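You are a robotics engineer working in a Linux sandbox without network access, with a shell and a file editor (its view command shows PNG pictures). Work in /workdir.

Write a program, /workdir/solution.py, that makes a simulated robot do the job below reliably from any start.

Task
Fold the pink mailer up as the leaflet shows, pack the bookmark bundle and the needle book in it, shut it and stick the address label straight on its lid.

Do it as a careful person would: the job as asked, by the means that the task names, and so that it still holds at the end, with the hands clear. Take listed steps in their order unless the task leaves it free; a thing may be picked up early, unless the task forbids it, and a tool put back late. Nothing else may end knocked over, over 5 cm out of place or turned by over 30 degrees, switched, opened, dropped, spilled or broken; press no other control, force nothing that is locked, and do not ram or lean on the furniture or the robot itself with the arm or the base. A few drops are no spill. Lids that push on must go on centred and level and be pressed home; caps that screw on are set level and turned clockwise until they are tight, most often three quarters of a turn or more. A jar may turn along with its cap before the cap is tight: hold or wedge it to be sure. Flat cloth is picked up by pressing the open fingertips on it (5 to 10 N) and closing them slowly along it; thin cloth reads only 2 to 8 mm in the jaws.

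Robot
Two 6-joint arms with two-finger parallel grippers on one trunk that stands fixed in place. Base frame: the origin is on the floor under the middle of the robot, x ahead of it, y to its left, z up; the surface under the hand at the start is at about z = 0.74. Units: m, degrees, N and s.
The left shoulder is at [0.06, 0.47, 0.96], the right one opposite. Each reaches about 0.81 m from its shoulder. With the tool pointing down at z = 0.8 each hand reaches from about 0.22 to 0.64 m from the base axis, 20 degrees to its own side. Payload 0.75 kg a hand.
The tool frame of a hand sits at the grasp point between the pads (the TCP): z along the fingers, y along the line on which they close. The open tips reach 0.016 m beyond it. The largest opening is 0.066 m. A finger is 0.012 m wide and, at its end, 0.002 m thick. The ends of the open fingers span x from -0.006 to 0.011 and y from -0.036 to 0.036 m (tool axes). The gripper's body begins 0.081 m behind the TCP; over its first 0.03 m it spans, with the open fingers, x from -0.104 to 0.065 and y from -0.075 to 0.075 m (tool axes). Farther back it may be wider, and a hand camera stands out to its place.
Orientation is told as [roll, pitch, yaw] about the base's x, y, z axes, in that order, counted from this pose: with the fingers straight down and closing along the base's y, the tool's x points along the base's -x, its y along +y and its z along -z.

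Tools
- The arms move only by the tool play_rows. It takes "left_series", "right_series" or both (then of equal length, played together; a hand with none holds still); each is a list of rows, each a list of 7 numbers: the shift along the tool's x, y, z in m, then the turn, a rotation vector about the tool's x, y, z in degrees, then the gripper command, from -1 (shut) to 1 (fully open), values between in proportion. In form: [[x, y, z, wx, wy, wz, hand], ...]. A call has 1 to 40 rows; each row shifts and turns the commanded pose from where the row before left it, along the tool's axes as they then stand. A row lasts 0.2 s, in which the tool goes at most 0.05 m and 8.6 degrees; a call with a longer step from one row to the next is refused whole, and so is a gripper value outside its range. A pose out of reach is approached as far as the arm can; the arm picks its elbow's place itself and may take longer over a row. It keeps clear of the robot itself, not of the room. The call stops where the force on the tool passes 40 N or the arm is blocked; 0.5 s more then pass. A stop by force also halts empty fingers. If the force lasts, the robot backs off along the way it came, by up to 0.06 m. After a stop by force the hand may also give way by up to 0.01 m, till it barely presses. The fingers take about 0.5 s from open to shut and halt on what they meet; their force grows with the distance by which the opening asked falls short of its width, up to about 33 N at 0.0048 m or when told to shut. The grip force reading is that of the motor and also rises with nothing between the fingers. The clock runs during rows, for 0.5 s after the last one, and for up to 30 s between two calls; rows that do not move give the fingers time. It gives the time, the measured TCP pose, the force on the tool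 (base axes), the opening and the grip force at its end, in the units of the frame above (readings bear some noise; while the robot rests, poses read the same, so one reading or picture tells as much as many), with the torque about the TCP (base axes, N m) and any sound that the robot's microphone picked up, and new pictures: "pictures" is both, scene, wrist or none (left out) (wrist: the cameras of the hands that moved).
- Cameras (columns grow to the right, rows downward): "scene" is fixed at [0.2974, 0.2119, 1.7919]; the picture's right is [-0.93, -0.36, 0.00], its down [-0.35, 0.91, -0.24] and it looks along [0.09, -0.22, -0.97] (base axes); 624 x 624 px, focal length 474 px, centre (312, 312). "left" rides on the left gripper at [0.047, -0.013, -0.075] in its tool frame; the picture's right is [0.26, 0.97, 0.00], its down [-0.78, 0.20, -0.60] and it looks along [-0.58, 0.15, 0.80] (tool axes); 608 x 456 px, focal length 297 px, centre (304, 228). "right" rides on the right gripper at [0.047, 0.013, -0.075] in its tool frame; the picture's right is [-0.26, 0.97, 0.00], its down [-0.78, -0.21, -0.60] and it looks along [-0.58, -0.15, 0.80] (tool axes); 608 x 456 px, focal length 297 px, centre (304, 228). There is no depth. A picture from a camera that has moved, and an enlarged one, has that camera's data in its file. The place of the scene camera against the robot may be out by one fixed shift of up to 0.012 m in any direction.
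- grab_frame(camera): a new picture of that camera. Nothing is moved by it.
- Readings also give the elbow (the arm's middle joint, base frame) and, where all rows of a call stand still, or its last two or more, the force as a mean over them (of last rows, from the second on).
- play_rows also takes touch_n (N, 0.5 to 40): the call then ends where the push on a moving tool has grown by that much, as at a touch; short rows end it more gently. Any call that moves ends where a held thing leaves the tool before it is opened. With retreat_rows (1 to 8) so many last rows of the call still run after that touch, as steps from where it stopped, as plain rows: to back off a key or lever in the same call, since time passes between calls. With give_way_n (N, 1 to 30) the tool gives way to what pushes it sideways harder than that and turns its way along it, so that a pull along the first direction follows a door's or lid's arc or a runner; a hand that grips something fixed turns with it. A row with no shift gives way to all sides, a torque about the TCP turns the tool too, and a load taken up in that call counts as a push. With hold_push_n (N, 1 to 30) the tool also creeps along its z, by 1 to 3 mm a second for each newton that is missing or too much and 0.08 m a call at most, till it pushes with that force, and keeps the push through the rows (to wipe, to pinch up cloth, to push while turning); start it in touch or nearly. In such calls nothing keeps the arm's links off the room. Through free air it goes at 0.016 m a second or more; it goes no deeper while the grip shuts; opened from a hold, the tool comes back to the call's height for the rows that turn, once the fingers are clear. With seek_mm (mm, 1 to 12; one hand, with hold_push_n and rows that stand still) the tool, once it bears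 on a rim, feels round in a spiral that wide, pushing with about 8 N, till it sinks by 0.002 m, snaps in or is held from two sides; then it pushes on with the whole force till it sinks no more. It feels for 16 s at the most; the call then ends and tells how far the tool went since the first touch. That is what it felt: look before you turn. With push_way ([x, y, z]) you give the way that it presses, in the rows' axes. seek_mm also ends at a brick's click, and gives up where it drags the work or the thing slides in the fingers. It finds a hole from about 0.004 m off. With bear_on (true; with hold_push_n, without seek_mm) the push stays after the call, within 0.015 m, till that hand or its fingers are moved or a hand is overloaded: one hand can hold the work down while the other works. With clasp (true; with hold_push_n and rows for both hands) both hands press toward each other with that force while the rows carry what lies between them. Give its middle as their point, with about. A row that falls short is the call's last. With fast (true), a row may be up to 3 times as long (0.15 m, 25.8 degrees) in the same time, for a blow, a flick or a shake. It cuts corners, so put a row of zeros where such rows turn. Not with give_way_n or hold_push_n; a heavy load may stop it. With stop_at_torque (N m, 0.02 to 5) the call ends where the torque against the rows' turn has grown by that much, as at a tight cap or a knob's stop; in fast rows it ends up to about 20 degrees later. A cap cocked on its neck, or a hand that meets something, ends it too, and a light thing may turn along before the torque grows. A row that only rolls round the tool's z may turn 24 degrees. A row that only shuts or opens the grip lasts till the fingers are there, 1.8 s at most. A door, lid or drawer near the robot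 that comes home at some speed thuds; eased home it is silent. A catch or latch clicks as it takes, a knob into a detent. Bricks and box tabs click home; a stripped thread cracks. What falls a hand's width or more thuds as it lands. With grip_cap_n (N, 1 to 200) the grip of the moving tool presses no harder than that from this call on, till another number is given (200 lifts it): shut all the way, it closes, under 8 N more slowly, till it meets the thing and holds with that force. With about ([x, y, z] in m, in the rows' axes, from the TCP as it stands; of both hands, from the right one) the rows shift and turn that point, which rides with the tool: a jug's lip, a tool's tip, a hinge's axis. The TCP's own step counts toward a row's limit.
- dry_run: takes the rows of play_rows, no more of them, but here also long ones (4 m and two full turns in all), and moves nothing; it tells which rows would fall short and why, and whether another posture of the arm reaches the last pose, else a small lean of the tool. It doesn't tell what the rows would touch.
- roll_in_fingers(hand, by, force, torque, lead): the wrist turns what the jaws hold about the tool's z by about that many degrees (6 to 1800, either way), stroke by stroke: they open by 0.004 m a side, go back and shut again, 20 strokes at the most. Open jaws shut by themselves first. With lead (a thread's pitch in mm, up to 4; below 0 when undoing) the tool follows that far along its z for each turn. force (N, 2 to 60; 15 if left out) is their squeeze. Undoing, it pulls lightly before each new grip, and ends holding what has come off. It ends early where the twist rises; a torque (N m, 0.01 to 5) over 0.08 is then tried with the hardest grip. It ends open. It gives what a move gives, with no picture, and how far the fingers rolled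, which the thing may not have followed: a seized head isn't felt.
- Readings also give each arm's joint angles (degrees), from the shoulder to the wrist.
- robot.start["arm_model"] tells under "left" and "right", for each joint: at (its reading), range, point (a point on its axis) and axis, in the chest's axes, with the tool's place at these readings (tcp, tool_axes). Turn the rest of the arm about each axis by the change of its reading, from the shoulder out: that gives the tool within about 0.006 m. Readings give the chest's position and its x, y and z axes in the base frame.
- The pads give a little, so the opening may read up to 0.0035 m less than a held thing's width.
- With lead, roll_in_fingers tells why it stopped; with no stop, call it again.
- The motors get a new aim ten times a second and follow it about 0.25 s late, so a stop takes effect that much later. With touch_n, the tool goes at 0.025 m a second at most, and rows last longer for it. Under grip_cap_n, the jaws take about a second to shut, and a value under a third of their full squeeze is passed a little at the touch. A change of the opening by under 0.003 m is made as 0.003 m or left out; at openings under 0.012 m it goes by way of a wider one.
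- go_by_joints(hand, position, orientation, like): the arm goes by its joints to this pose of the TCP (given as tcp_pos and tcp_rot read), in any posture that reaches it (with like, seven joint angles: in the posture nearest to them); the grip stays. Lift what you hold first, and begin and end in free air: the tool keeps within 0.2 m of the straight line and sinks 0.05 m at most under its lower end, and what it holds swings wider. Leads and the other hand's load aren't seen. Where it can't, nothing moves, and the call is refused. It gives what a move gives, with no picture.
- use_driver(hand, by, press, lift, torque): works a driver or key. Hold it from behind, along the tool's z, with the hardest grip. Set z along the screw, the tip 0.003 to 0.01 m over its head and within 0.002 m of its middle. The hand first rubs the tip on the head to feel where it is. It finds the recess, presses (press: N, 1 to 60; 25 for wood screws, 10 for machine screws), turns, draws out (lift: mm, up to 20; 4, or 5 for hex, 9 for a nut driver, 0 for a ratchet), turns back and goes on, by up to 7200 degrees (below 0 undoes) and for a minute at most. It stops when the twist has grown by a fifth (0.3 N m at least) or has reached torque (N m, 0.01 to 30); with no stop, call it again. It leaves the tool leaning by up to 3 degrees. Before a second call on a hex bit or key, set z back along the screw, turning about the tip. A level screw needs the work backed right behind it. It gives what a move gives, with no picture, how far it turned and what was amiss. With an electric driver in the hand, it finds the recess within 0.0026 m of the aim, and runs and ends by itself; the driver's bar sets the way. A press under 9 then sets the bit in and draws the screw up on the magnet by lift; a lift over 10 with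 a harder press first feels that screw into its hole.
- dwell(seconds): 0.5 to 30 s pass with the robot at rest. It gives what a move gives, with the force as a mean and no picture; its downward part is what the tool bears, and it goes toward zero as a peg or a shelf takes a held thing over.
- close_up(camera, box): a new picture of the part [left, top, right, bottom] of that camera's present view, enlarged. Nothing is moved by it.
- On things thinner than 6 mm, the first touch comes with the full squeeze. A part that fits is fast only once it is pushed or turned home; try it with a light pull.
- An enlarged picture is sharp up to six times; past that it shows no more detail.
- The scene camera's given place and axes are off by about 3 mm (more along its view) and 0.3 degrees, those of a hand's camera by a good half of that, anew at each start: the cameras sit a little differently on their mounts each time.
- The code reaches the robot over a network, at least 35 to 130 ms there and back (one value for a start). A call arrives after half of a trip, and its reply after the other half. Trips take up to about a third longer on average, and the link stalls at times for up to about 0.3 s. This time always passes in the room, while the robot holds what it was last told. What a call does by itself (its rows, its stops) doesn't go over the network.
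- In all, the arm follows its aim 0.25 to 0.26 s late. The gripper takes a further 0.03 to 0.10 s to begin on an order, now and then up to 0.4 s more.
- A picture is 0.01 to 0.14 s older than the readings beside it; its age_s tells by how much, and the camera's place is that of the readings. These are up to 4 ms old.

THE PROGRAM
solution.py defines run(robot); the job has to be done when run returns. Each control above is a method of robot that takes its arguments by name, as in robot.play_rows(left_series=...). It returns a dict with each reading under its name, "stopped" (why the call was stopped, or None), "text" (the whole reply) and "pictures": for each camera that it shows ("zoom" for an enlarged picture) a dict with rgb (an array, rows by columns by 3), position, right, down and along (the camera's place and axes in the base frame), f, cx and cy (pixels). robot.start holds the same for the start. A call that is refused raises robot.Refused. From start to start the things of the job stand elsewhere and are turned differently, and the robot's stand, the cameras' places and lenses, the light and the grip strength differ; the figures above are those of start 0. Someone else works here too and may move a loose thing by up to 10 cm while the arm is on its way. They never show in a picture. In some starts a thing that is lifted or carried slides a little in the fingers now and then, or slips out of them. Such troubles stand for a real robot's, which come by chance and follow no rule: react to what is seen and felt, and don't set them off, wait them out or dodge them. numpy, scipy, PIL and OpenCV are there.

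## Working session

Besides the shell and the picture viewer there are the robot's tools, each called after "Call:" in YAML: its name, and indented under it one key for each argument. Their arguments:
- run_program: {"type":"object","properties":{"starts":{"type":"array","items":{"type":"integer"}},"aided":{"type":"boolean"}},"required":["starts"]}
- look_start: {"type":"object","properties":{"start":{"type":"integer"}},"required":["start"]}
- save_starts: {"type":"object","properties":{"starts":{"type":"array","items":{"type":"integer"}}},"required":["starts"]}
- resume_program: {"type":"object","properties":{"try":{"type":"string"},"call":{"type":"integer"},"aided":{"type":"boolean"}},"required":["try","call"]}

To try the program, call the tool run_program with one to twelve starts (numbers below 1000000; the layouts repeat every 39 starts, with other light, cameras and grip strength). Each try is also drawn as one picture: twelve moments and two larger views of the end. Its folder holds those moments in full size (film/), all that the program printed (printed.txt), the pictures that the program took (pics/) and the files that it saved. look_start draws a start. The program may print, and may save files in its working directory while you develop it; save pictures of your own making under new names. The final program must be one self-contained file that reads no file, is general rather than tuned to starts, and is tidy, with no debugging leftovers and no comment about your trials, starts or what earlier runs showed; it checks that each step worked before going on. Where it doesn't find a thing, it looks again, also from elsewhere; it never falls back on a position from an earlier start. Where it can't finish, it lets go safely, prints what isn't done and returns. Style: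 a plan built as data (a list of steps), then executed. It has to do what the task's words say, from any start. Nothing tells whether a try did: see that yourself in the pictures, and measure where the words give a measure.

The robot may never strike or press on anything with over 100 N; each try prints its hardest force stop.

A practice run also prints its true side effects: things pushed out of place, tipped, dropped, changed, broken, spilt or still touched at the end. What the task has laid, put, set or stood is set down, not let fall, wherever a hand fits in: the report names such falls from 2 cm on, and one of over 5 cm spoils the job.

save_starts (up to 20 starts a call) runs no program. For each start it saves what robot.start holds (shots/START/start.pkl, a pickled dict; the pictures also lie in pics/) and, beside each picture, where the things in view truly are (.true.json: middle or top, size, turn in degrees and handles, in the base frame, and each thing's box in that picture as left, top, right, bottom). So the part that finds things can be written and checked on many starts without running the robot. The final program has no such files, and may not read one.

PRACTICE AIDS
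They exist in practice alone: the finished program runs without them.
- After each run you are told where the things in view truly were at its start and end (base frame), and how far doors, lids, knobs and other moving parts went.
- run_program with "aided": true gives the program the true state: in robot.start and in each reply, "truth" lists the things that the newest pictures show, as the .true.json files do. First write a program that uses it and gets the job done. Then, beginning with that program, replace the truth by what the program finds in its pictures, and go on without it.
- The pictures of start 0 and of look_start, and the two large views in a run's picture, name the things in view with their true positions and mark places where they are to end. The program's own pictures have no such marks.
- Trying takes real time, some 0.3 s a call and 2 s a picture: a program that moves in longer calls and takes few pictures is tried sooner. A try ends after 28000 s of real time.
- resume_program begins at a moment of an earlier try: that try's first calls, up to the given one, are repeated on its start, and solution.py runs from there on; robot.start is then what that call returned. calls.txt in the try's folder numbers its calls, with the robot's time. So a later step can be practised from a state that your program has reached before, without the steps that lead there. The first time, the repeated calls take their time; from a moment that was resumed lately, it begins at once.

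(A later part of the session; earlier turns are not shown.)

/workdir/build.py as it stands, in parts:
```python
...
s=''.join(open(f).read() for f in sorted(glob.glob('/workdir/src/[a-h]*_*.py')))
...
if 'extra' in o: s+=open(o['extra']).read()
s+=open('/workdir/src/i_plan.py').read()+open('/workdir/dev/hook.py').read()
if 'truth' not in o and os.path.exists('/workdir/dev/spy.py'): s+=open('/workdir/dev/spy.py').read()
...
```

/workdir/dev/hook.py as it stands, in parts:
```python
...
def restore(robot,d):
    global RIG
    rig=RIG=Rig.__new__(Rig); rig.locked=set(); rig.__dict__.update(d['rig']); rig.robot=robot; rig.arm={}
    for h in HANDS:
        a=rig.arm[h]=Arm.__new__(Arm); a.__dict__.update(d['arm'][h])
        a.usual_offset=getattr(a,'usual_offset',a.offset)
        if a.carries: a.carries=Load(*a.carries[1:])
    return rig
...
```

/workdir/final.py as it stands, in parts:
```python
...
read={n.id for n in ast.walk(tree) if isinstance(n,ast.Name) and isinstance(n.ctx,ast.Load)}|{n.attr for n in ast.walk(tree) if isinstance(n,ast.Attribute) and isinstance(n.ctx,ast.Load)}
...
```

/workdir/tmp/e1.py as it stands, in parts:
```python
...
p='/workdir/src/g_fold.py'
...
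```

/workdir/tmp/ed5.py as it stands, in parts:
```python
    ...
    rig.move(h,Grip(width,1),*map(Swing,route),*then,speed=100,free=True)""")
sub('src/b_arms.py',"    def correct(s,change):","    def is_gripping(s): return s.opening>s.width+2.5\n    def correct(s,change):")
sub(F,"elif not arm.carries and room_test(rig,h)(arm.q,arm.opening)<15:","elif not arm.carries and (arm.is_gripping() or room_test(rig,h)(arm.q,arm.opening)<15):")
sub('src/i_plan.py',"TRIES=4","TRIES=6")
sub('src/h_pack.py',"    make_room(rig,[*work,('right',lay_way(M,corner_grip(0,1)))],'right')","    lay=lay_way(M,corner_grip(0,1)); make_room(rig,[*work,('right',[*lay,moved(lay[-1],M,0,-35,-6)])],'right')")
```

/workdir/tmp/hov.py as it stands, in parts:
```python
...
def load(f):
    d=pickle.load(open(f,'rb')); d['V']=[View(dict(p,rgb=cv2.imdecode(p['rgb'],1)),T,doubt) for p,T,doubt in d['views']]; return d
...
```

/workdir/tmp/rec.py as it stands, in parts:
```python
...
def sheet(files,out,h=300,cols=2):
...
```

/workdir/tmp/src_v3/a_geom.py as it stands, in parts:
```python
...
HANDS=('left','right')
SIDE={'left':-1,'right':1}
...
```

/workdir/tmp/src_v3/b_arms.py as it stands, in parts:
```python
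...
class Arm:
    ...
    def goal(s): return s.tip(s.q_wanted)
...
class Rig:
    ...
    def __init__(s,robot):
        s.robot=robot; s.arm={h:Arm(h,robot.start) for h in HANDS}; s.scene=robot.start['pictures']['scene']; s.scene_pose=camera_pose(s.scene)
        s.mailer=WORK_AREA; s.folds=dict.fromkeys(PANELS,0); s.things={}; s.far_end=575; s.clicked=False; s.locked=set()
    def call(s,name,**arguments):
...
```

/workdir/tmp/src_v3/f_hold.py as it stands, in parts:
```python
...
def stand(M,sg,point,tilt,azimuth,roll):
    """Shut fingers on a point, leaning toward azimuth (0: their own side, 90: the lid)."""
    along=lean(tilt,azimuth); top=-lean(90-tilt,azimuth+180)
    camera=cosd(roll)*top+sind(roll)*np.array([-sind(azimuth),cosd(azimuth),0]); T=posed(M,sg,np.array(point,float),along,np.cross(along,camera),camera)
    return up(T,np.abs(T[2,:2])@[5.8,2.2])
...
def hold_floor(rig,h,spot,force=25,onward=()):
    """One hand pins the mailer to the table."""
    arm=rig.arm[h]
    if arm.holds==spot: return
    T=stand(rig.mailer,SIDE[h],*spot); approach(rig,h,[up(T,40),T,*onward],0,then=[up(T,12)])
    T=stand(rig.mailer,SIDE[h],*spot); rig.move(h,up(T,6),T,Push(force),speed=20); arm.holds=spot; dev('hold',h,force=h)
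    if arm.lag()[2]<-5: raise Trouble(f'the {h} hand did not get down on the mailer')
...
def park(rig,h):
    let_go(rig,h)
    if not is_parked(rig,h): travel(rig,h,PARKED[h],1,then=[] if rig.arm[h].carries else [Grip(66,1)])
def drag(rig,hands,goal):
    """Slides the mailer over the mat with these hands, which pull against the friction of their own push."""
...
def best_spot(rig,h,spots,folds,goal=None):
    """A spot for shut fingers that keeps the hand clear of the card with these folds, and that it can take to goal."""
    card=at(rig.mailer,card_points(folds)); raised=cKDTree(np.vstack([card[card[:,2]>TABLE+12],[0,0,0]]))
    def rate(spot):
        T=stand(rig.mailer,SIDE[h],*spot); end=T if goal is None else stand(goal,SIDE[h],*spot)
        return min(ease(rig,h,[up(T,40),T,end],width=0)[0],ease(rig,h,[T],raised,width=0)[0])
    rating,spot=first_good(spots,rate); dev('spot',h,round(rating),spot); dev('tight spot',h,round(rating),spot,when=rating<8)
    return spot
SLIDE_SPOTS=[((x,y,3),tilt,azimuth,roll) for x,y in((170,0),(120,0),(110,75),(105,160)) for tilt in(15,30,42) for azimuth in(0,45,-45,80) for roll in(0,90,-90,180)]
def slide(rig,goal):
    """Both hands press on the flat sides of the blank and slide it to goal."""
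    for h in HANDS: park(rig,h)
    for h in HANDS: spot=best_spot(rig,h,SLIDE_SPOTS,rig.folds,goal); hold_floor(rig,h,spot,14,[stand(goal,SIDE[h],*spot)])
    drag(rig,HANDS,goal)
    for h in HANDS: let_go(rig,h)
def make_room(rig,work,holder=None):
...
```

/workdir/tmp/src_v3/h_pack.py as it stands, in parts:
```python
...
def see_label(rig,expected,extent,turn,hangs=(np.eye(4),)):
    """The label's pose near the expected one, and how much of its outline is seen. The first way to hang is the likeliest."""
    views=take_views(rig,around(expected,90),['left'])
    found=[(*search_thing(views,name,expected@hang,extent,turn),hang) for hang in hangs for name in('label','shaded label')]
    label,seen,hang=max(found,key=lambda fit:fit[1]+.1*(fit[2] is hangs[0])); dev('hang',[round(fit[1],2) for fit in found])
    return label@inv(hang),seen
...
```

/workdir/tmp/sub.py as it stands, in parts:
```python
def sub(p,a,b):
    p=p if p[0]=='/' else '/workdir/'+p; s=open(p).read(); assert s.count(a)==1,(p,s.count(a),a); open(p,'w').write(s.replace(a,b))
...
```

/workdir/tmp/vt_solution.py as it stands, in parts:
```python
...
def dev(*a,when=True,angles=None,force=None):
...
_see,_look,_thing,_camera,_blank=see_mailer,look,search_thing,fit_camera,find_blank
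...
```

```bash
cd /workdir && cp tmp/final_v3.py solution.py; sed -n '/== 1/,$p' runs/119_start426/log.txt | cut -c1-330 | head -44; grep -n "SLIDE_SPOTS=" src/f_hold.py
```

```text
25 29 == 1 raise the back wall
28 29 look (-0.1,0.1,0.0) err(-0.9,1.1,-0.9) 1349/17 back=0/-0(e0,s1) lid=-0/-0(e-0,s2)
31 29 look (0.0,-0.0,-0.0) err(-0.9,1.1,-0.9) 1380/17
31 29 place 17 [305.  20.] -90
31 29 spot left 16 ((110, 75, 3), 15, 45, 90)
37 40 look (-0.4,-0.0,-0.0) err(-1.3,1.0,-1.0) 1099/32
38 42 F 7 [-0.7, 0.4, 17.0] [5.0, 0.9, -0.4] want [  0.   0. -14.] [0. 0. 0.] [-39.  20. 134. -38.  27.   9.] [ 13. -14. 132.   6.  62. -21.] 
38 42 hold left lag[1 0 0] F[-1  0 17]
38 42 spot right 16 ((120, 0, 3), 15, 0, 0)
39 44 F 2 [-2.9, 2.6, 14.8] [-5.9, -1.7, 0.5] want [  0.   0. -14.] [0. 0. 0.] [-39.  20. 133. -37.  27.   8.] [ 13. -13. 131.   6.  61. -21.] 
40 48 F 17 [-2.4, 2.2, 15.0] [1.2, 1.8, 5.3] want [  0.   0. -14.] [0. 0. 0.] [-39.  20. 133. -37.  27.   8.] [ 59.  41.  87.  17.  43. -69.] 
41 49 F 2 [-2.2, 2.2, 16.2] [-0.9, -2.0, -4.3] want [  0.   0. -14.] [0. 0. 0.] [-39.  20. 133. -37.  27.   8.] [ 59.  41.  87.  18.  43. -69.] 
42 50 F 2 [-2.5, 2.5, 16.5] [-0.9, -1.7, -3.9] want [  0.   0. -14.] [0. 0. 0.] [-39.  20. 133. -37.  27.   8.] [ 59.  41.  86.  18.  44. -69.] 
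45 50 look (0.7,-0.1,0.0) err(-0.6,0.9,-1.0) 1165/33
46 52 F 7 [-2.0, 2.0, 15.7] [-0.7, -1.2, 14.9] want [  0.   0. -14.] [  0.   0. -14.] [-39.  20. 133. -37.  27.   8.] [ 59.  42.  87.  19.  42. -70.] 
46 52 hold right lag[ 0  1 -1] F[ 1 -1 15]
47 53 stop: stopped in row 3 (left hand): the force on the tool passed its limit at 40 N (the readings
47 53 F 15 [6.0, -4.9, -1.1] [-6.0, -9.3, 3.4] want [  5.  -4. -14.] [  1.  -6. -14.] [-39.  22. 130. -35.  29.   8.] [ 58.  40.  90.  19.  41. -69.] stopped in row 3 (left hand): the force on the tool passed its limit at 40 N (the readings are from after the stop); the commanded pose is now the measured one
47 53 TROUBLE a hand was stopped
52 56 look (-67.6,-62.2,22.1) err(-1.5,0.5,-0.9) 1188/35 back=1/0(e0,s1) lid=-1/999(e-0,s1)
52 56 TROUBLE the mailer has moved
52 56 NOT DONE raise the back wall
55 56 look (-0.1,0.0,0.0) err(-1.6,0.5,-0.9) 1175/34 back=1/0(e1,s1) lid=-1/999(e-1,s1)
58 56 look (-0.1,0.0,-0.0) err(-1.7,0.5,-0.9) 1167/32
58 56 place 17 [305.  20.] -90
60 68 spot left 16 ((120, 0, 3), 42, 80, 0)
66 75 look (0.1,0.2,-0.0) err(-1.6,0.7,-0.9) 909/7
67 77 F 7 [2.7, 1.6, 21.4] [2.5, 1.4, -2.0] want [  0.   0. -14.] [0. 0. 0.] [-35.  31. 126. -53.  56. 150.] [ 12. -13. 132.   6.  61. -23.] 
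67 77 hold left lag[ 1  0 -1] F[ 0  3 21]
67 77 spot right 16 ((120, 0, 3), 15, 0, 0)
68 78 F 2 [2.1, 2.0, 22.9] [-0.6, -0.6, -5.7] want [  0.   0. -14.] [0. 0. 0.] [-35.  31. 126. -53.  56. 150.] [ 13. -13. 131.   6.  61. -22.] 
69 82 F 17 [1.5, 1.2, 22.5] [-2.6, -4.0, 4.5] want [  0.   0. -14.] [0. 0. 0.] [-35.  31. 126. -53.  55. 150.] [ 58.  40.  90.  17.  42. -67.] 
70 83 F 2 [0.4, 1.9, 22.1] [4.3, 7.2, -6.9] want [  0.   0. -14.] [0. 0. 0.] [-35.  31. 126. -53.  55. 150.] [ 58.  40.  90.  18.  41. -67.] 
71 84 F 2 [0.9, 2.7, 21.6] [5.7, 9.1, -5.4] want [  0.   0. -14.] [0. 0. 0.] [-35.  31. 126. -53.  55. 150.] [ 58.  39.  90.  18.  41. -68.] 
74 84 look (0.5,-0.3,0.1) err(-1.1,0.4,-0.8) 942/28
75 86 F 7 [0.6, 1.9, 21.4] [1.7, 3.1, 7.5] want [  0.   0. -14.] [  0.   0. -14.] [-35.  31. 126. -53.  55. 150.] [ 58.  40.  91.  19.  39. -69.] 
75 86 hold right lag[ 1  0 -1] F[-2  3  8]
76 90 F 14 [-17.6, 13.5, 22.1] [2.0, 4.6, 10.5] want [  5.  -3. -14.] [  1.  -6. -14.] [-37.  49.  83. -33.  82. 142.] [ 52.  31. 109.  20.  27. -55.] 
76 90 dragged left lag[-2  3 -1] F[-14 -18  22]
76 90 dragged right lag[-2  0 -1] F[-5  2 10]
77 91 F 5 [-1.2, 0.3, -7.4] [1.1, 4.1, 12.1] want [ 0. -0. -0.] [  1.  -6. -14.] [-35.  49.  80. -32.  86. 142.] [ 52.  31. 109.  20.  27. -55.] 
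81 93 look (-0.9,-2.6,1.9) err(0.1,-0.7,-1.1) 1575/27
82 97 spot right 16 ((10, -5, 3), 35, -55, 30)
87 106 look (0.1,-0.0,-0.0) err(0.2,-0.7,-1.1) 1388/34 LW=1/0(e-1,s2)
63:SLIDE_SPOTS=[((x,y,3),tilt,azimuth,roll) for x,y in((170,0),(120,0),(110,75),(105,160)) for tilt in(15,30,42) for azimuth in(0,45,-45,80) for roll in(0,90,-90,180)]
```

```bash
cd /workdir && grep -n "def first_good" -A7 src/*.py | cut -c1-200; python3 - <<'EOF'
import sys; sys.path.insert(0,'tmp')
from sub import sub
sub('src/f_hold.py','''    """Both hands press on the flat sides of the blank and slide it to goal."""
    for h in HANDS: park(rig,h)
    for h in HANDS: spot=best_spot(rig,h,SLIDE_SPOTS,rig.folds,goal); hold_floor(rig,h,spot,14,[stand(goal,SIDE[h],*spot)])
    drag(rig,HANDS,goal)
''','''    """Both hands press on the flat blank and slide it to goal. Places where they have stalled come last."""
    for h in HANDS: park(rig,h)
    for h in HANDS:
        spots=sorted(SLIDE_SPOTS,key=lambda spot:(h,spot[0]) in rig.stalled)
        spot=best_spot(rig,h,spots,rig.folds,goal); hold_floor(rig,h,spot,14,[stand(goal,SIDE[h],*spot)])
    try: drag(rig,HANDS,goal)
    except Trouble:
        rig.stalled|={(h,rig.arm[h].holds[0]) for h in HANDS}; raise
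''')
sub('src/b_arms.py','s.locked=set()','s.locked=set(); s.stalled=set()')
sub('src/h_pack.py','''"""The label's pose near the expected one, and how much of its outline is seen. The first way to hang is the likeliest."""''','''"""The label's pose near the expected one, and how much of its outline is seen. The first hang is likeliest."""''')
sub('dev/hook.py','rig.locked=set();','rig.locked=set(); rig.stalled=set();')
EOF
python3 build.py quiet stop=2
```

```text
src/d_room.py:40:def first_good(options,rate,enough=16):
src/d_room.py-41-    """The rating and the first option that rates well enough, or else the best one."""
src/d_room.py-42-    best=(-np.inf,None)
src/d_room.py-43-    for option in options:
src/d_room.py-44-        rating=rate(option)
src/d_room.py-45-        if rating>=enough: return enough,option
src/d_room.py-46-        if rating>best[0]: best=rating,option
src/d_room.py-47-    return best
```

Call:
run_program:
  starts: [426]
  aided: true

```text
start 426: the program ran to its end; ended at 158 s after 141 calls; force stops 1, the hardest at 40 N; side effects: order box is still touched; picture: runs/120_start426/film.png
truly, at the start (base frame, m): pink mailer middle [0.238, 0.094, 0.741], turned -64.0 degrees; bookmark bundle middle [0.374, 0.381, 0.753], turned 86.0 degrees; pink mailer inside top [0.242, 0.096, 0.743], turned -64.0 degrees; needle book middle [0.478, 0.37, 0.753], turned 80.0 degrees; address label middle [0.313, -0.281, 0.815], turned -83.0 degrees; white order tray middle [0.429, 0.375, 0.746], turned 84.0 degrees; pink mailer right outer wall middle [0.291, -0.014, 0.741], turned to -0.0 degrees (shut 90.0, open 0.0); pink mailer right wall top middle [0.306, -0.044, 0.741], turned to -0.0 degrees (shut 90.0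, open 0.0); pink mailer right inner wall middle [0.32, -0.072, 0.741], turned to -0.0 degrees (shut 90.0, open 0.0); pink mailer right back ear middle [0.358, 0.03, 0.741], turned to 0.0 degrees (shut 90.0, open 0.0); pink mailer right front ear middle [0.215, -0.04, 0.741], turned to -0.0 degrees (shut 90.0, open 0.0); pink mailer back wall middle [0.311, 0.13, 0.741], turned to -0.0 degrees (shut 90.0, open 0.0); pink mailer front wall middle [0.166, 0.058, 0.741], turned to 0.0 degrees (shut 90.0, open 0.0); pink mailer right lid wing middle [0.427, 0.074, 0.741], turned to 0.0 degrees (shut 90.0, open 0.0); pink mailer left lid wing middle [0.338, 0.255, 0.741], turned to 0.0 degrees (shut 90.0, open 0.0); pink mailer lid middle [0.382, 0.165, 0.741], turned to -0.0 degrees (shut 90.0, open 0.0)
truly, at the end (base frame, m): pink mailer middle [0.321, 0.035, 0.741], turned -91.0 degrees; bookmark bundle middle [0.374, 0.381, 0.753], turned 86.0 degrees; pink mailer inside top [0.325, 0.034, 0.743], turned -91.0 degrees; needle book middle [0.478, 0.37, 0.753], turned 80.0 degrees; address label middle [0.313, -0.281, 0.815], turned -83.0 degrees; pink mailer left lid wing middle [0.466, 0.132, 0.801], turned to 13.6 degrees (shut 90.0, open 0.0); pink mailer front wall middle [0.24, 0.036, 0.742], turned to 0.2 degrees (shut 90.0, open 0.0); pink mailer left back ear middle [0.399, 0.143, 0.756], turned to 0.5 degrees (shut 90.0, open 0.0); pink mailer back wall middle [0.398, 0.033, 0.757], turned to 30.4 degrees (shut 90.0, open 0.0); pink mailer right outer wall middle [0.319, -0.086, 0.741], turned to 0.0 degrees (shut 90.0, open 0.0); pink mailer right front ear middle [0.239, -0.074, 0.742], turned to 0.1 degrees (shut 90.0, open 0.0); pink mailer left wall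 top middle [0.324, 0.188, 0.742], turned to 0.8 degrees (shut 90.0, open 0.0); pink mailer right back ear middle [0.394, -0.077, 0.756], turned to 0.1 degrees (shut 90.0, open 0.0); pink mailer left inner wall middle [0.325, 0.22, 0.742], turned to 0.0 degrees (shut 90.0, open 0.0); pink mailer left outer wall middle [0.323, 0.155, 0.742], turned to 0.1 degrees (shut 90.0, open 0.0); pink mailer left front ear middle [0.244, 0.146, 0.742], turned to 0.2 degrees (shut 90.0, open 0.0)
truly, parts that move: pink mailer right outer wall turns from 90 (shut) to 0 (open) degrees: -0 at the start, -0 to 0.1 on the way, 0 at the end; pink mailer right wall top turns from 90 (shut) to 0 (open) degrees: -0 at the start, -0 to 0.4 on the way, 0.3 at the end; pink mailer right inner wall turns from 90 (shut) to 0 (open) degrees: -0 at the start, -0 to -0 on the way, 0 at the end; pink mailer right back ear turns from 90 (shut) to 0 (open) degrees: 0 at the start, -0.1 to 0.1 on the way, 0.1 at the end; pink mailer right front ear turns from 90 (shut) to 0 (open) degrees: -0 at the start, -0 to 0.1 on the way, 0.1 at the end; pink mailer back wall turns from 90 (shut) to 0 (open) degrees: -0 at the start, -0.1 to 73 on the way, 30.4 at the end; pink mailer front wall turns from 90 (shut) to 0 (open) degrees: 0 at the start, 0 to 0.2 on the way, 0.2 at the end; pink mailer right lid wing turns from 90 (shut) to 0 (open) degrees: 0 at the start, 0 to 0.2 on the way, 0.2 at the end
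Trouble: a hand was stopped.
Trouble: the mailer has moved.
Trouble: the mailer has moved.
calls 141 sim 158 real 113
```

```bash
cd /workdir && cp tmp/final_v3.py solution.py; sed -n '/== 1/,$p' runs/120_start426/log.txt | grep -v " look " | cut -c1-120 | head -30
```

```text
25 29 == 1 raise the back wall
31 29 place 17 [305.  20.] -90
31 29 spot left 16 ((110, 75, 3), 15, 45, 90)
38 43 hold left lag[ 0 -1 -1] F[-2  0 15]
38 43 spot right 16 ((120, 0, 3), 15, 0, 0)
45 52 hold right lag[-1  0 -1] F[-3  5 13]
46 53 stop: stopped in row 3 (left hand): the force on the tool passed its limit at 40 N (the readings
46 53 TROUBLE a hand was stopped
51 56 TROUBLE the mailer has moved
51 56 NOT DONE raise the back wall
57 56 place 17 [305.  20.] -90
59 67 spot left 16 ((120, 0, 3), 42, 80, 90)
66 75 hold left lag[ 0 -1  0] F[ 0  2 19]
66 75 spot right 16 ((110, 75, 3), 15, 0, 0)
75 86 hold right lag[ 0  1 -2] F[ 4 -7  9]
76 89 dragged left lag[-3  1  1] F[-12 -16  21]
76 89 dragged right lag[-2  0 -1] F[-4  3 10]
82 96 spot right 16 ((10, -5, 3), 35, -55, 30)
87 102 TROUBLE the mailer has moved
91 105 NOT DONE raise the back wall
97 105 spot right 16 ((10, -5, 3), 35, -55, 0)
103 113 lag [-1.7  1.5 -2.8]
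104 115 pinch L wing 57.3
105 118 pried 55.4 lag[-1 -3 -3] F[-4 -4 20]
119 135 hold right lag[ 1  0 -2] F[-5  1 14]
125 139 push 0 -0.9 lag[ 0  0 -1] F[ -5 -10   6]
126 140 push 0 -0.4 lag[ 8 -4  1] F[ -6 -10   6]
127 142 push 2 1.6 lag[ 8 -5  2] F[ -6 -10   5]
128 144 push 15 2.3 lag[ 4 -4  0] F[2 5 0]
129 146 push 30 1.2 lag[ 3 -6 -5] F[-2 -4  5]
```

```bash
cd /workdir && awk '$1>=76 && $1<=97' runs/120_start426/log.txt | cut -c1-130; echo; awk '$1>=76 && $1<=100' runs/119_start426/log.txt | grep -v " F [0-9]" | cut -c1-130; python3 - <<'EOF'
import glob,cv2,numpy as np
z=sorted(glob.glob('/workdir/runs/120_start426/pics/*_zoom.png')); z=[f for f in z if 50<=int(f.split('/')[-1][:3])<=75]; print([f[-12:] for f in z])
cv2.imwrite('/workdir/tmp/sheet.png',np.hstack([cv2.resize(cv2.imread(f),(300,260)) for f in z[:4]]))
EOF
```

```text
76 89 dragged left lag[-3  1  1] F[-12 -16  21]
76 89 dragged right lag[-2  0 -1] F[-4  3 10]
81 92 look (-0.8,-1.6,2.1) err(0.1,-1.6,-0.9) 1491/27
82 96 spot right 16 ((10, -5, 3), 35, -55, 30)
87 102 look (-11.7,17.5,-4.3) err(0.8,-0.4,-1.2) 1389/44 LW=1/0(e-1,s1)
87 102 TROUBLE the mailer has moved
91 105 look (-0.3,-0.2,0.0) err(0.5,-0.6,-1.2) 1394/35 back=3/-0(e2,s1) lid=-3/0(e-3,s2)
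91 105 NOT DONE raise the back wall
94 105 look (0.0,-0.2,0.0) err(0.6,-0.8,-1.2) 1374/43 back=3/-0(e3,s1) lid=-3/0(e-3,s2)
97 105 look (-0.1,0.0,-0.0) err(0.4,-0.8,-1.2) 1378/24
97 105 spot right 16 ((10, -5, 3), 35, -55, 0)

76 90 dragged left lag[-2  3 -1] F[-14 -18  22]
76 90 dragged right lag[-2  0 -1] F[-5  2 10]
81 93 look (-0.9,-2.6,1.9) err(0.1,-0.7,-1.1) 1575/27
82 97 spot right 16 ((10, -5, 3), 35, -55, 30)
87 106 look (0.1,-0.0,-0.0) err(0.2,-0.7,-1.1) 1388/34 LW=1/0(e-1,s2)
88 108 lag [-0.7 -0.2 -2.3]
89 110 pinch L wing 56.3
90 114 pried 54.4 lag[ 2 -1 -2] F[-14 -11  20]
95 117 look (-0.1,0.8,0.1) err(0.0,-0.9,-1.0) 1228/14 LW=10/10(e4,s1)
['050_zoom.png', '058_zoom.png', '061_zoom.png', '064_zoom.png', '074_zoom.png']
```

View /workdir/tmp/sheet.png

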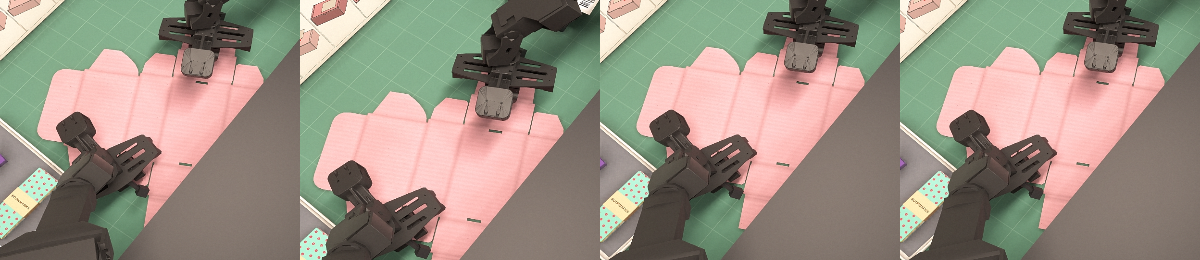

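```bash
cd /workdir && sed -n 76,89p runs/120_start426/calls.txt | tr '\n' ';'; python3 - <<'EOF'
import sys,pickle,cv2,numpy as np
sys.path.insert(0,'/workdir/tmp')
ims=[]
for n in(81,87):
    d=pickle.load(open(f'/workdir/runs/120_start426/rec_{n:04d}_look.pkl','rb')); t=d['truth']['pink mailer']
    print(n,t['centre'],t['yaw'],[np.round(T[:3,3]) for _,T,_ in d['views']])
    ims+=[cv2.resize(cv2.imdecode(p['rgb'],1)[...,::-1],(300,240)) for p,_,_ in d['views'][:2]]
cv2.imwrite('/workdir/tmp/sheet.png',np.hstack(ims))
EOF
grep -n "def raise_back" -B14 -A6 src/g_fold.py | cut -c1-250; grep -n "def approach" -A8 src/*.py | cut -c1-260
```

```text
76 89.1 s play_rows;77 90.7 s play_rows;78 92.2 s play_rows;79 92.2 s close_up;80 92.3 s grab_frame;81 92.5 s grab_frame;82 96.5 s play_rows;83 101.2 s play_rows;84 102.2 s play_rows;85 102.2 s close_up;86 102.3 s grab_frame;87 102.4 s grab_frame;88 105.4 s play_rows;89 105.4 s close_up;81 [0.305, 0.021, 0.742] -87.0 [array([  86.,  286., 1726.]), array([362., 197., 833.]), array([ 368., -163.,  847.])]
87 [0.321, 0.034, 0.742] -91.0 [array([  86.,  286., 1726.]), array([408., 120., 831.]), array([ 255., -418., 1003.])]
73-    if wall=='back': push_wall(rig,h,wall,keys,**how); rig.folds['lid']=-30
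74-    else:
75-        for low,high,ears in((0,120,20),(120,135,0),(135,144,-15),(144,180,-30)):
76-            push_wall(rig,h,wall,[key for key in keys if low<key.angle<=high],**how); rig.folds.update({ear:min(ears,rig.folds[ear]) for ear in('L front ear','R front ear')}); look(rig,slack=3)
77-    dev('overfolded',angles=wall); rig.call('dwell',seconds=30); dev('held',angles=wall)
78-    leave_wall(rig,h,wall,OVERFOLD[wall],(125,91),88,-22)
79-def ear_pinch(M,sg,wall_angle,ear_angle,swing,width=THICK):
80-    """The pads lie on the faces of a front ear, close to its crease."""
81-    ear='LR'[sg>0]+' front ear'; frame=M@folded(ear,{'front':wall_angle,ear:ear_angle})
82-    return posed(frame,sg,np.array([102,-93.5,0]),-cosd(swing)*EX+sind(swing)*EY,EZ,-EY,-width/2)
83-LIFT_FRONT=[(0,47,-15),(10,46,-12),(25,42,-3),(45,30,12),(70,18,24),(92,12,28)]
84-def lift_poses(M,h): return [wall_pose(M,SIDE[h],'back',key) for key in UNDER_WING+LIFT_BACK+way_behind(LIFT_BACK,33)[:1]]
85-def lift_work(h):
86-    M=np.eye(4); return [(h,pry_poses(M,SIDE[h],WING_EDGE,22)),(h,lift_poses(M,h)),(OTHER[h],[stand(M,-SIDE[h],*LIFT_SPOTS[0])])]
87:def raise_back(rig):
88-    """Starts the back wall by way of a lid wing."""
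89-    look(rig,'back','lid'); h=handier(rig,lift_work); holder=OTHER[h]; wing=LETTER[h]+'wing'; make_room(rig,lift_work(h)); park(rig,holder)
90-    spot=best_spot(rig,holder,LIFT_SPOTS,{'back':72})
91-    if rig.folds['back']<8:
92-        pry(rig,h,wing,WING_EDGE); poses=lift_poses(rig.mailer,h); travel(rig,h,up(poses[0],60),ease(rig,h,poses)[1]); hold_floor(rig,holder,spot,20); look(rig)
93-        rig.move(h,up(lift_poses(rig.mailer,h)[0],6),free=True); rig.settle(h); keys=UNDER_WING+LIFT_BACK
src/f_hold.py:13:def approach(rig,h,poses,width,*angles,then=()):
src/f_hold.py-14-    """Takes a hand to the first of the poses that it is to go through, and looks at the mailer once more."""
src/f_hold.py-15-    let_go(rig,h); start=poses[0].pose if isinstance(poses[0],To) else poses[0]
src/f_hold.py-16-    travel(rig,h,start,ease(rig,h,poses)[1],width,then); rig.settle(h); look(rig,*angles)
src/f_hold.py-17-def pinch(rig,h,thickness,what,*way,slack=2.5,**how):
src/f_hold.py-18-    """Shuts the fingers and checks that they hold something this thick."""
src/f_hold.py-19-    arm=rig.arm[h]; arm.held_width=thickness; rig.move(h,*way,Grip(0,5),**how)
src/f_hold.py-20-    dev('pinch',what,round(arm.opening,1))
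src/f_hold.py-21-    if abs(arm.opening-thickness)>slack: raise Trouble(f'the fingers missed the {what}')
```

View /workdir/tmp/sheet.png

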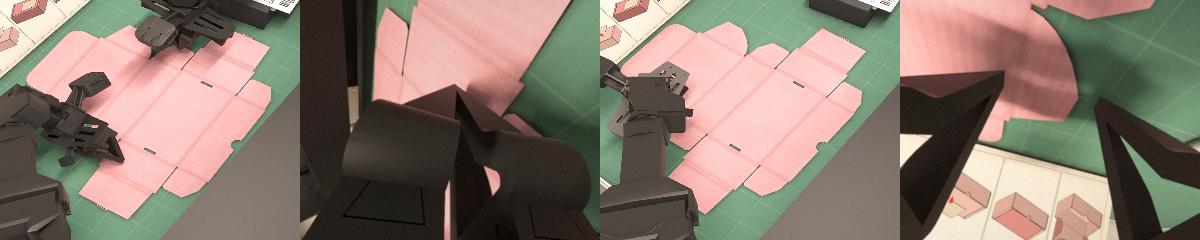

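```bash
cd /workdir && python3 final.py && cp solution.py tmp/final_v4.py && rm -rf tmp/src_v4 && cp -r src tmp/src_v4 && diff tmp/final_v3.py solution.py; python3 -c "import ast;ast.parse(open('solution.py').read())"; grep -c "open(\|truth\|dev(" solution.py
```

```text
2814 lines
404a405
>         self.stalled = set()
1629c1630
<     """Both hands press on the flat sides of the blank and slide it to goal."""
---
>     """Both hands press on the flat blank and slide it to goal. Places where they have stalled come last."""
1633c1634,1635
<         spot = best_spot(rig, h, SLIDE_SPOTS, rig.folds, goal)
---
>         spots = sorted(SLIDE_SPOTS, key=lambda spot: (h, spot[0]) in rig.stalled)
>         spot = best_spot(rig, h, spots, rig.folds, goal)
1635c1637,1641
<     drag(rig, HANDS, goal)
---
>     try:
>         drag(rig, HANDS, goal)
>     except Trouble:
>         rig.stalled |= {(h, rig.arm[h].holds[0]) for h in HANDS}
>         raise
2618c2624
<     """The label's pose near the expected one, and how much of its outline is seen. The first way to hang is the likeliest."""
---
>     """The label's pose near the expected one, and how much of its outline is seen. The first hang is likeliest."""
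0
```

Call:
run_program:
  starts: [587,590,596,598,600,601,603,608,610,617,619,621]

```text
start 587: the program ran to its end; ended at 1247 s after 869 calls; force stops 0; side effects: none; picture: runs/121_start587/film.png
truly, at the start (base frame, m): pink mailer middle [0.287, -0.028, 0.741], turned -96.0 degrees; bookmark bundle middle [0.384, 0.261, 0.753], turned 139.0 degrees; pink mailer inside top [0.291, -0.028, 0.743], turned -96.0 degrees; needle book middle [0.455, 0.338, 0.753], turned 133.0 degrees; address label middle [0.384, -0.386, 0.815], turned -76.0 degrees; pink mailer right back ear middle [0.355, -0.145, 0.741], turned to 0.0 degrees (shut 90.0, open 0.0); pink mailer right outer wall middle [0.275, -0.148, 0.741], turned to -0.0 degrees (shut 90.0, open 0.0); pink mailer back wall middle [0.368, -0.036, 0.741], turned to -0.0 degrees (shut 90.0, open 0.0); pink mailer right wall top middle [0.272, -0.18, 0.741], turned to -0.0 degrees (shut 90.0, open 0.0); pink mailer right lid wing middle [0.437, -0.144, 0.741], turned to 0.0 degrees (shut 90.0, open 0.0); pink mailer right inner wall middle [0.268, -0.212, 0.741], turned to -0.0 degrees (shut 90.0, open 0.0); pink mailer lid middle [0.447, -0.044, 0.741], turned to -0.0 degrees (shut 90.0, open 0.0); pink mailer right front ear middle [0.197, -0.129, 0.741], turned to -0.0 degrees (shut 90.0, open 0.0); pink mailer front wall middle [0.207, -0.02, 0.741], turned to 0.0 degrees (shut 90.0, open 0.0); pink mailer left back ear middle [0.377, 0.074, 0.741], turned to 0.0 degrees (shut 90.0, open 0.0); pink mailer tuck flap middle [0.522, -0.051, 0.741], turned to -0.0 degrees (shut 90.0, open 0.0)
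truly, at the end (base frame, m): pink mailer middle [0.345, 0.052, 0.741], turned -87.0 degrees; address label middle [0.348, 0.029, 0.8], turned -88.0 degrees; label feeder middle [0.431, -0.375, 0.777], turned -76.0 degrees; white order tray middle [0.421, 0.301, 0.746], turned 138.0 degrees; pink mailer left wall top middle [0.341, 0.139, 0.8], turned to 92.9 degrees (shut 90.0, open 0.0); pink mailer left outer wall middle [0.341, 0.142, 0.771], turned to 89.5 degrees (shut 90.0, open 0.0); pink mailer left front ear middle [0.312, 0.138, 0.77], turned to 89.4 degrees (shut 90.0, open 0.0); pink mailer left inner wall middle [0.341, 0.135, 0.771], turned to 86.4 degrees (shut 90.0, open 0.0); pink mailer left lid wing middle [0.342, 0.13, 0.777], turned to 93.8 degrees (shut 90.0, open 0.0); yellow t-shirt middle [0.55, -0.63, 0.78], its own corners (two of the hem, then the upper outer ends) [[0.537, -0.66, 0.751], [0.546, -0.602, 0.747], [0.521, -0.544, 0.746], [0.604, -0.68, 0.746]], the middle of its top edge [0.554, -0.587, 0.791], 17% lying open; pink mailer lid middle [0.345, 0.052, 0.798], turned to 91.5 degrees (shut 90.0, open 0.0); pink mailer front wall middle [0.293, 0.049, 0.771], turned to 89.3 degrees (shut 90.0, open 0.0); pink mailer tuck flap middle [0.296, 0.049, 0.77], turned to 88.1 degrees (shut 90.0, open 0.0); pink mailer right wall top middle [0.349, -0.036, 0.8], turned to 93.2 degrees (shut 90.0, open 0.0); pink mailer back wall middle [0.396, 0.054, 0.771], turned to 91.2 degrees (shut 90.0, open 0.0); pink mailer right front ear middle [0.32, -0.037, 0.77], turned to 89.4 degrees (shut 90.0, open 0.0)
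truly, parts that move: pink mailer right back ear turns from 90 (shut) to 0 (open) degrees: 0 at the start, -57.3 to 163.3 on the way, 89.5 at the end; pink mailer right outer wall turns from 90 (shut) to 0 (open) degrees: -0 at the start, -7.6 to 90.6 on the way, 89.5 at the end; pink mailer back wall turns from 90 (shut) to 0 (open) degrees: -0 at the start, -0.1 to 154.5 on the way, 91.2 at the end; pink mailer right wall top turns from 90 (shut) to 0 (open) degrees: -0 at the start, -0.2 to 98.5 on the way, 93.2 at the end; pink mailer right lid wing turns from 90 (shut) to 0 (open) degrees: 0 at the start, 0 to 159.2 on the way, 92.7 at the end; pink mailer right inner wall turns from 90 (shut) to 0 (open) degrees: -0 at the start, -0 to 119.2 on the way, 86.1 at the end; pink mailer lid turns from 90 (shut) to 0 (open) degrees: -0 at the start, -60.5 to 91.5 on the way, 91.5 at the end; pink mailer right front ear turns from 90 (shut) to 0 (open) degrees: -0 at the start, -27.4 to 161 on the way, 89.4 at the end
Done: find the things.
Done: raise the back wall.
Done: stand the back wall up.
Done: raise the front wall.
Done: stand the front wall up.
Done: fold the left front ear in.
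Done: fold the left back ear in.
Done: raise the left side.
Done: roll the left side in and lock it.
Done: fold the right front ear in.
Done: fold the right back ear in.
Done: raise the right side.
Done: roll the right side in and lock it.
Done: bend the tuck flap.
Done: fold the right wing in.
Done: fold the left wing in.
Done: set the mailer out for packing.
Done: pack the bookmark bundle.
Done: pack the needle book.
Done: shut the lid.
Done: peel the label off its feeder.
Done: lay the label on the lid.
Done: let go of the label.
Done: rub the label down.
Done: take the hands away.

start 590: the program ran to its end; ended at 1317 s after 907 calls; force stops 0; side effects: none; picture: runs/121_start590/film.png
truly, at the start (base frame, m): pink mailer middle [0.324, -0.048, 0.741], turned -97.0 degrees; bookmark bundle middle [0.48, 0.352, 0.753], turned 5.0 degrees; pink mailer inside top [0.328, -0.049, 0.743], turned -97.0 degrees; needle book middle [0.486, 0.247, 0.753], turned -1.0 degrees; address label middle [0.393, -0.399, 0.815], turned -56.0 degrees; pink mailer right back ear middle [0.389, -0.167, 0.741], turned to 0.0 degrees (shut 90.0, open 0.0); pink mailer right outer wall middle [0.309, -0.168, 0.741], turned to -0.0 degrees (shut 90.0, open 0.0); pink mailer right wall top middle [0.305, -0.2, 0.741], turned to -0.0 degrees (shut 90.0, open 0.0); pink mailer right inner wall middle [0.301, -0.232, 0.741], turned to -0.0 degrees (shut 90.0, open 0.0); pink mailer right lid wing middle [0.471, -0.168, 0.741], turned to 0.0 degrees (shut 90.0, open 0.0); pink mailer back wall middle [0.404, -0.058, 0.741], turned to -0.0 degrees (shut 90.0, open 0.0); pink mailer left inner wall middle [0.346, 0.136, 0.741], turned to -0.0 degrees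 (shut 90.0, open 0.0); pink mailer right front ear middle [0.231, -0.148, 0.741], turned to -0.0 degrees (shut 90.0, open 0.0); pink mailer left wall top middle [0.342, 0.104, 0.741], turned to -0.0 degrees (shut 90.0, open 0.0); label feeder middle [0.433, -0.373, 0.777], turned -56.0 degrees; pink mailer left outer wall middle [0.338, 0.072, 0.741], turned to -0.0 degrees (shut 90.0, open 0.0)
truly, at the end (base frame, m): pink mailer middle [0.379, 0.038, 0.741], turned -80.0 degrees; address label middle [0.381, 0.019, 0.8], turned -80.0 degrees; label feeder middle [0.433, -0.372, 0.777], turned -56.0 degrees; white order tray middle [0.483, 0.297, 0.746], turned 3.0 degrees; pink mailer left wall top middle [0.363, 0.124, 0.8], turned to 93.2 degrees (shut 90.0, open 0.0); pink mailer left outer wall middle [0.362, 0.127, 0.771], turned to 89.5 degrees (shut 90.0, open 0.0); pink mailer left front ear middle [0.334, 0.119, 0.77], turned to 89.4 degrees (shut 90.0, open 0.0); pink mailer left inner wall middle [0.363, 0.12, 0.771], turned to 86.1 degrees (shut 90.0, open 0.0); pink mailer left lid wing middle [0.366, 0.115, 0.777], turned to 92.4 degrees (shut 90.0, open 0.0); yellow t-shirt middle [0.551, -0.629, 0.78], its own corners (two of the hem, then the upper outer ends) [[0.537, -0.66, 0.751], [0.547, -0.602, 0.747], [0.521, -0.544, 0.746], [0.604, -0.68, 0.746]], the middle of its top edge [0.554, -0.587, 0.791], 17% lying open; pink mailer lid middle [0.379, 0.038, 0.798], turned to 91.5 degrees (shut 90.0, open 0.0); pink mailer right front ear middle [0.366, -0.054, 0.77], turned to 89.4 degrees (shut 90.0, open 0.0); pink mailer right wall top middle [0.394, -0.048, 0.8], turned to 93.6 degrees (shut 90.0, open 0.0); pink mailer front wall middle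 [0.328, 0.029, 0.771], turned to 89.3 degrees (shut 90.0, open 0.0); pink mailer tuck flap middle [0.331, 0.029, 0.77], turned to 88.1 degrees (shut 90.0, open 0.0); pink mailer back wall middle [0.429, 0.047, 0.771], turned to 91.2 degrees (shut 90.0, open 0.0)
truly, parts that move: pink mailer right back ear turns from 90 (shut) to 0 (open) degrees: 0 at the start, -55.8 to 164.4 on the way, 89.5 at the end; pink mailer right outer wall turns from 90 (shut) to 0 (open) degrees: -0 at the start, -7.5 to 90.6 on the way, 89.5 at the end; pink mailer right wall top turns from 90 (shut) to 0 (open) degrees: -0 at the start, -0.3 to 98.4 on the way, 93.6 at the end; pink mailer right inner wall turns from 90 (shut) to 0 (open) degrees: -0 at the start, -0 to 112.2 on the way, 85.7 at the end; pink mailer right lid wing turns from 90 (shut) to 0 (open) degrees: 0 at the start, 0 to 163.3 on the way, 95.7 at the end; pink mailer back wall turns from 90 (shut) to 0 (open) degrees: -0 at the start, -0.1 to 154 on the way, 91.2 at the end; pink mailer left inner wall turns from 90 (shut) to 0 (open) degrees: -0 at the start, -0 to 110.9 on the way, 86.1 at the end; pink mailer right front ear turns from 90 (shut) to 0 (open) degrees: -0 at the start, -27.9 to 161.7 on the way, 89.4 at the end
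Done: find the things.
Done: raise the back wall.
Done: stand the back wall up.
Done: raise the front wall.
Done: stand the front wall up.
Done: fold the left front ear in.
Done: fold the left back ear in.
Done: raise the left side.
Done: roll the left side in and lock it.
Done: fold the right front ear in.
Done: fold the right back ear in.
Done: raise the right side.
Done: roll the right side in and lock it.
Done: bend the tuck flap.
Done: fold the right wing in.
Done: fold the left wing in.
Done: set the mailer out for packing.
Done: pack the bookmark bundle.
Done: pack the needle book.
Done: shut the lid.
Done: peel the label off its feeder.
Done: lay the label on the lid.
Done: let go of the label.
Done: rub the label down.
Done: take the hands away.

start 596: the program ran to its end; ended at 1288 s after 892 calls; force stops 0; side effects: none; picture: runs/121_start596/film.png
truly, at the start (base frame, m): pink mailer middle [0.3, -0.016, 0.741], turned -98.0 degrees; bookmark bundle middle [0.323, 0.403, 0.753], turned 0.0 degrees; pink mailer inside top [0.304, -0.016, 0.743], turned -98.0 degrees; needle book middle [0.319, 0.298, 0.753], turned -6.0 degrees; address label middle [0.37, -0.407, 0.815], turned -89.0 degrees; pink mailer right back ear middle [0.363, -0.136, 0.741], turned to 0.0 degrees (shut 90.0, open 0.0); pink mailer right outer wall middle [0.283, -0.135, 0.741], turned to -0.0 degrees (shut 90.0, open 0.0); pink mailer back wall middle [0.38, -0.027, 0.741], turned to -0.0 degrees (shut 90.0, open 0.0); pink mailer right wall top middle [0.279, -0.168, 0.741], turned to -0.0 degrees (shut 90.0, open 0.0); pink mailer right lid wing middle [0.445, -0.138, 0.741], turned to 0.0 degrees (shut 90.0, open 0.0); pink mailer right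 inner wall middle [0.274, -0.199, 0.741], turned to -0.0 degrees (shut 90.0, open 0.0); pink mailer lid middle [0.459, -0.038, 0.741], turned to -0.0 degrees (shut 90.0, open 0.0); pink mailer right front ear middle [0.206, -0.114, 0.741], turned to -0.0 degrees (shut 90.0, open 0.0); pink mailer front wall middle [0.22, -0.005, 0.741], turned to 0.0 degrees (shut 90.0, open 0.0); pink mailer left back ear middle [0.394, 0.082, 0.741], turned to 0.0 degrees (shut 90.0, open 0.0); pink mailer tuck flap middle [0.534, -0.049, 0.741], turned to -0.0 degrees (shut 90.0, open 0.0)
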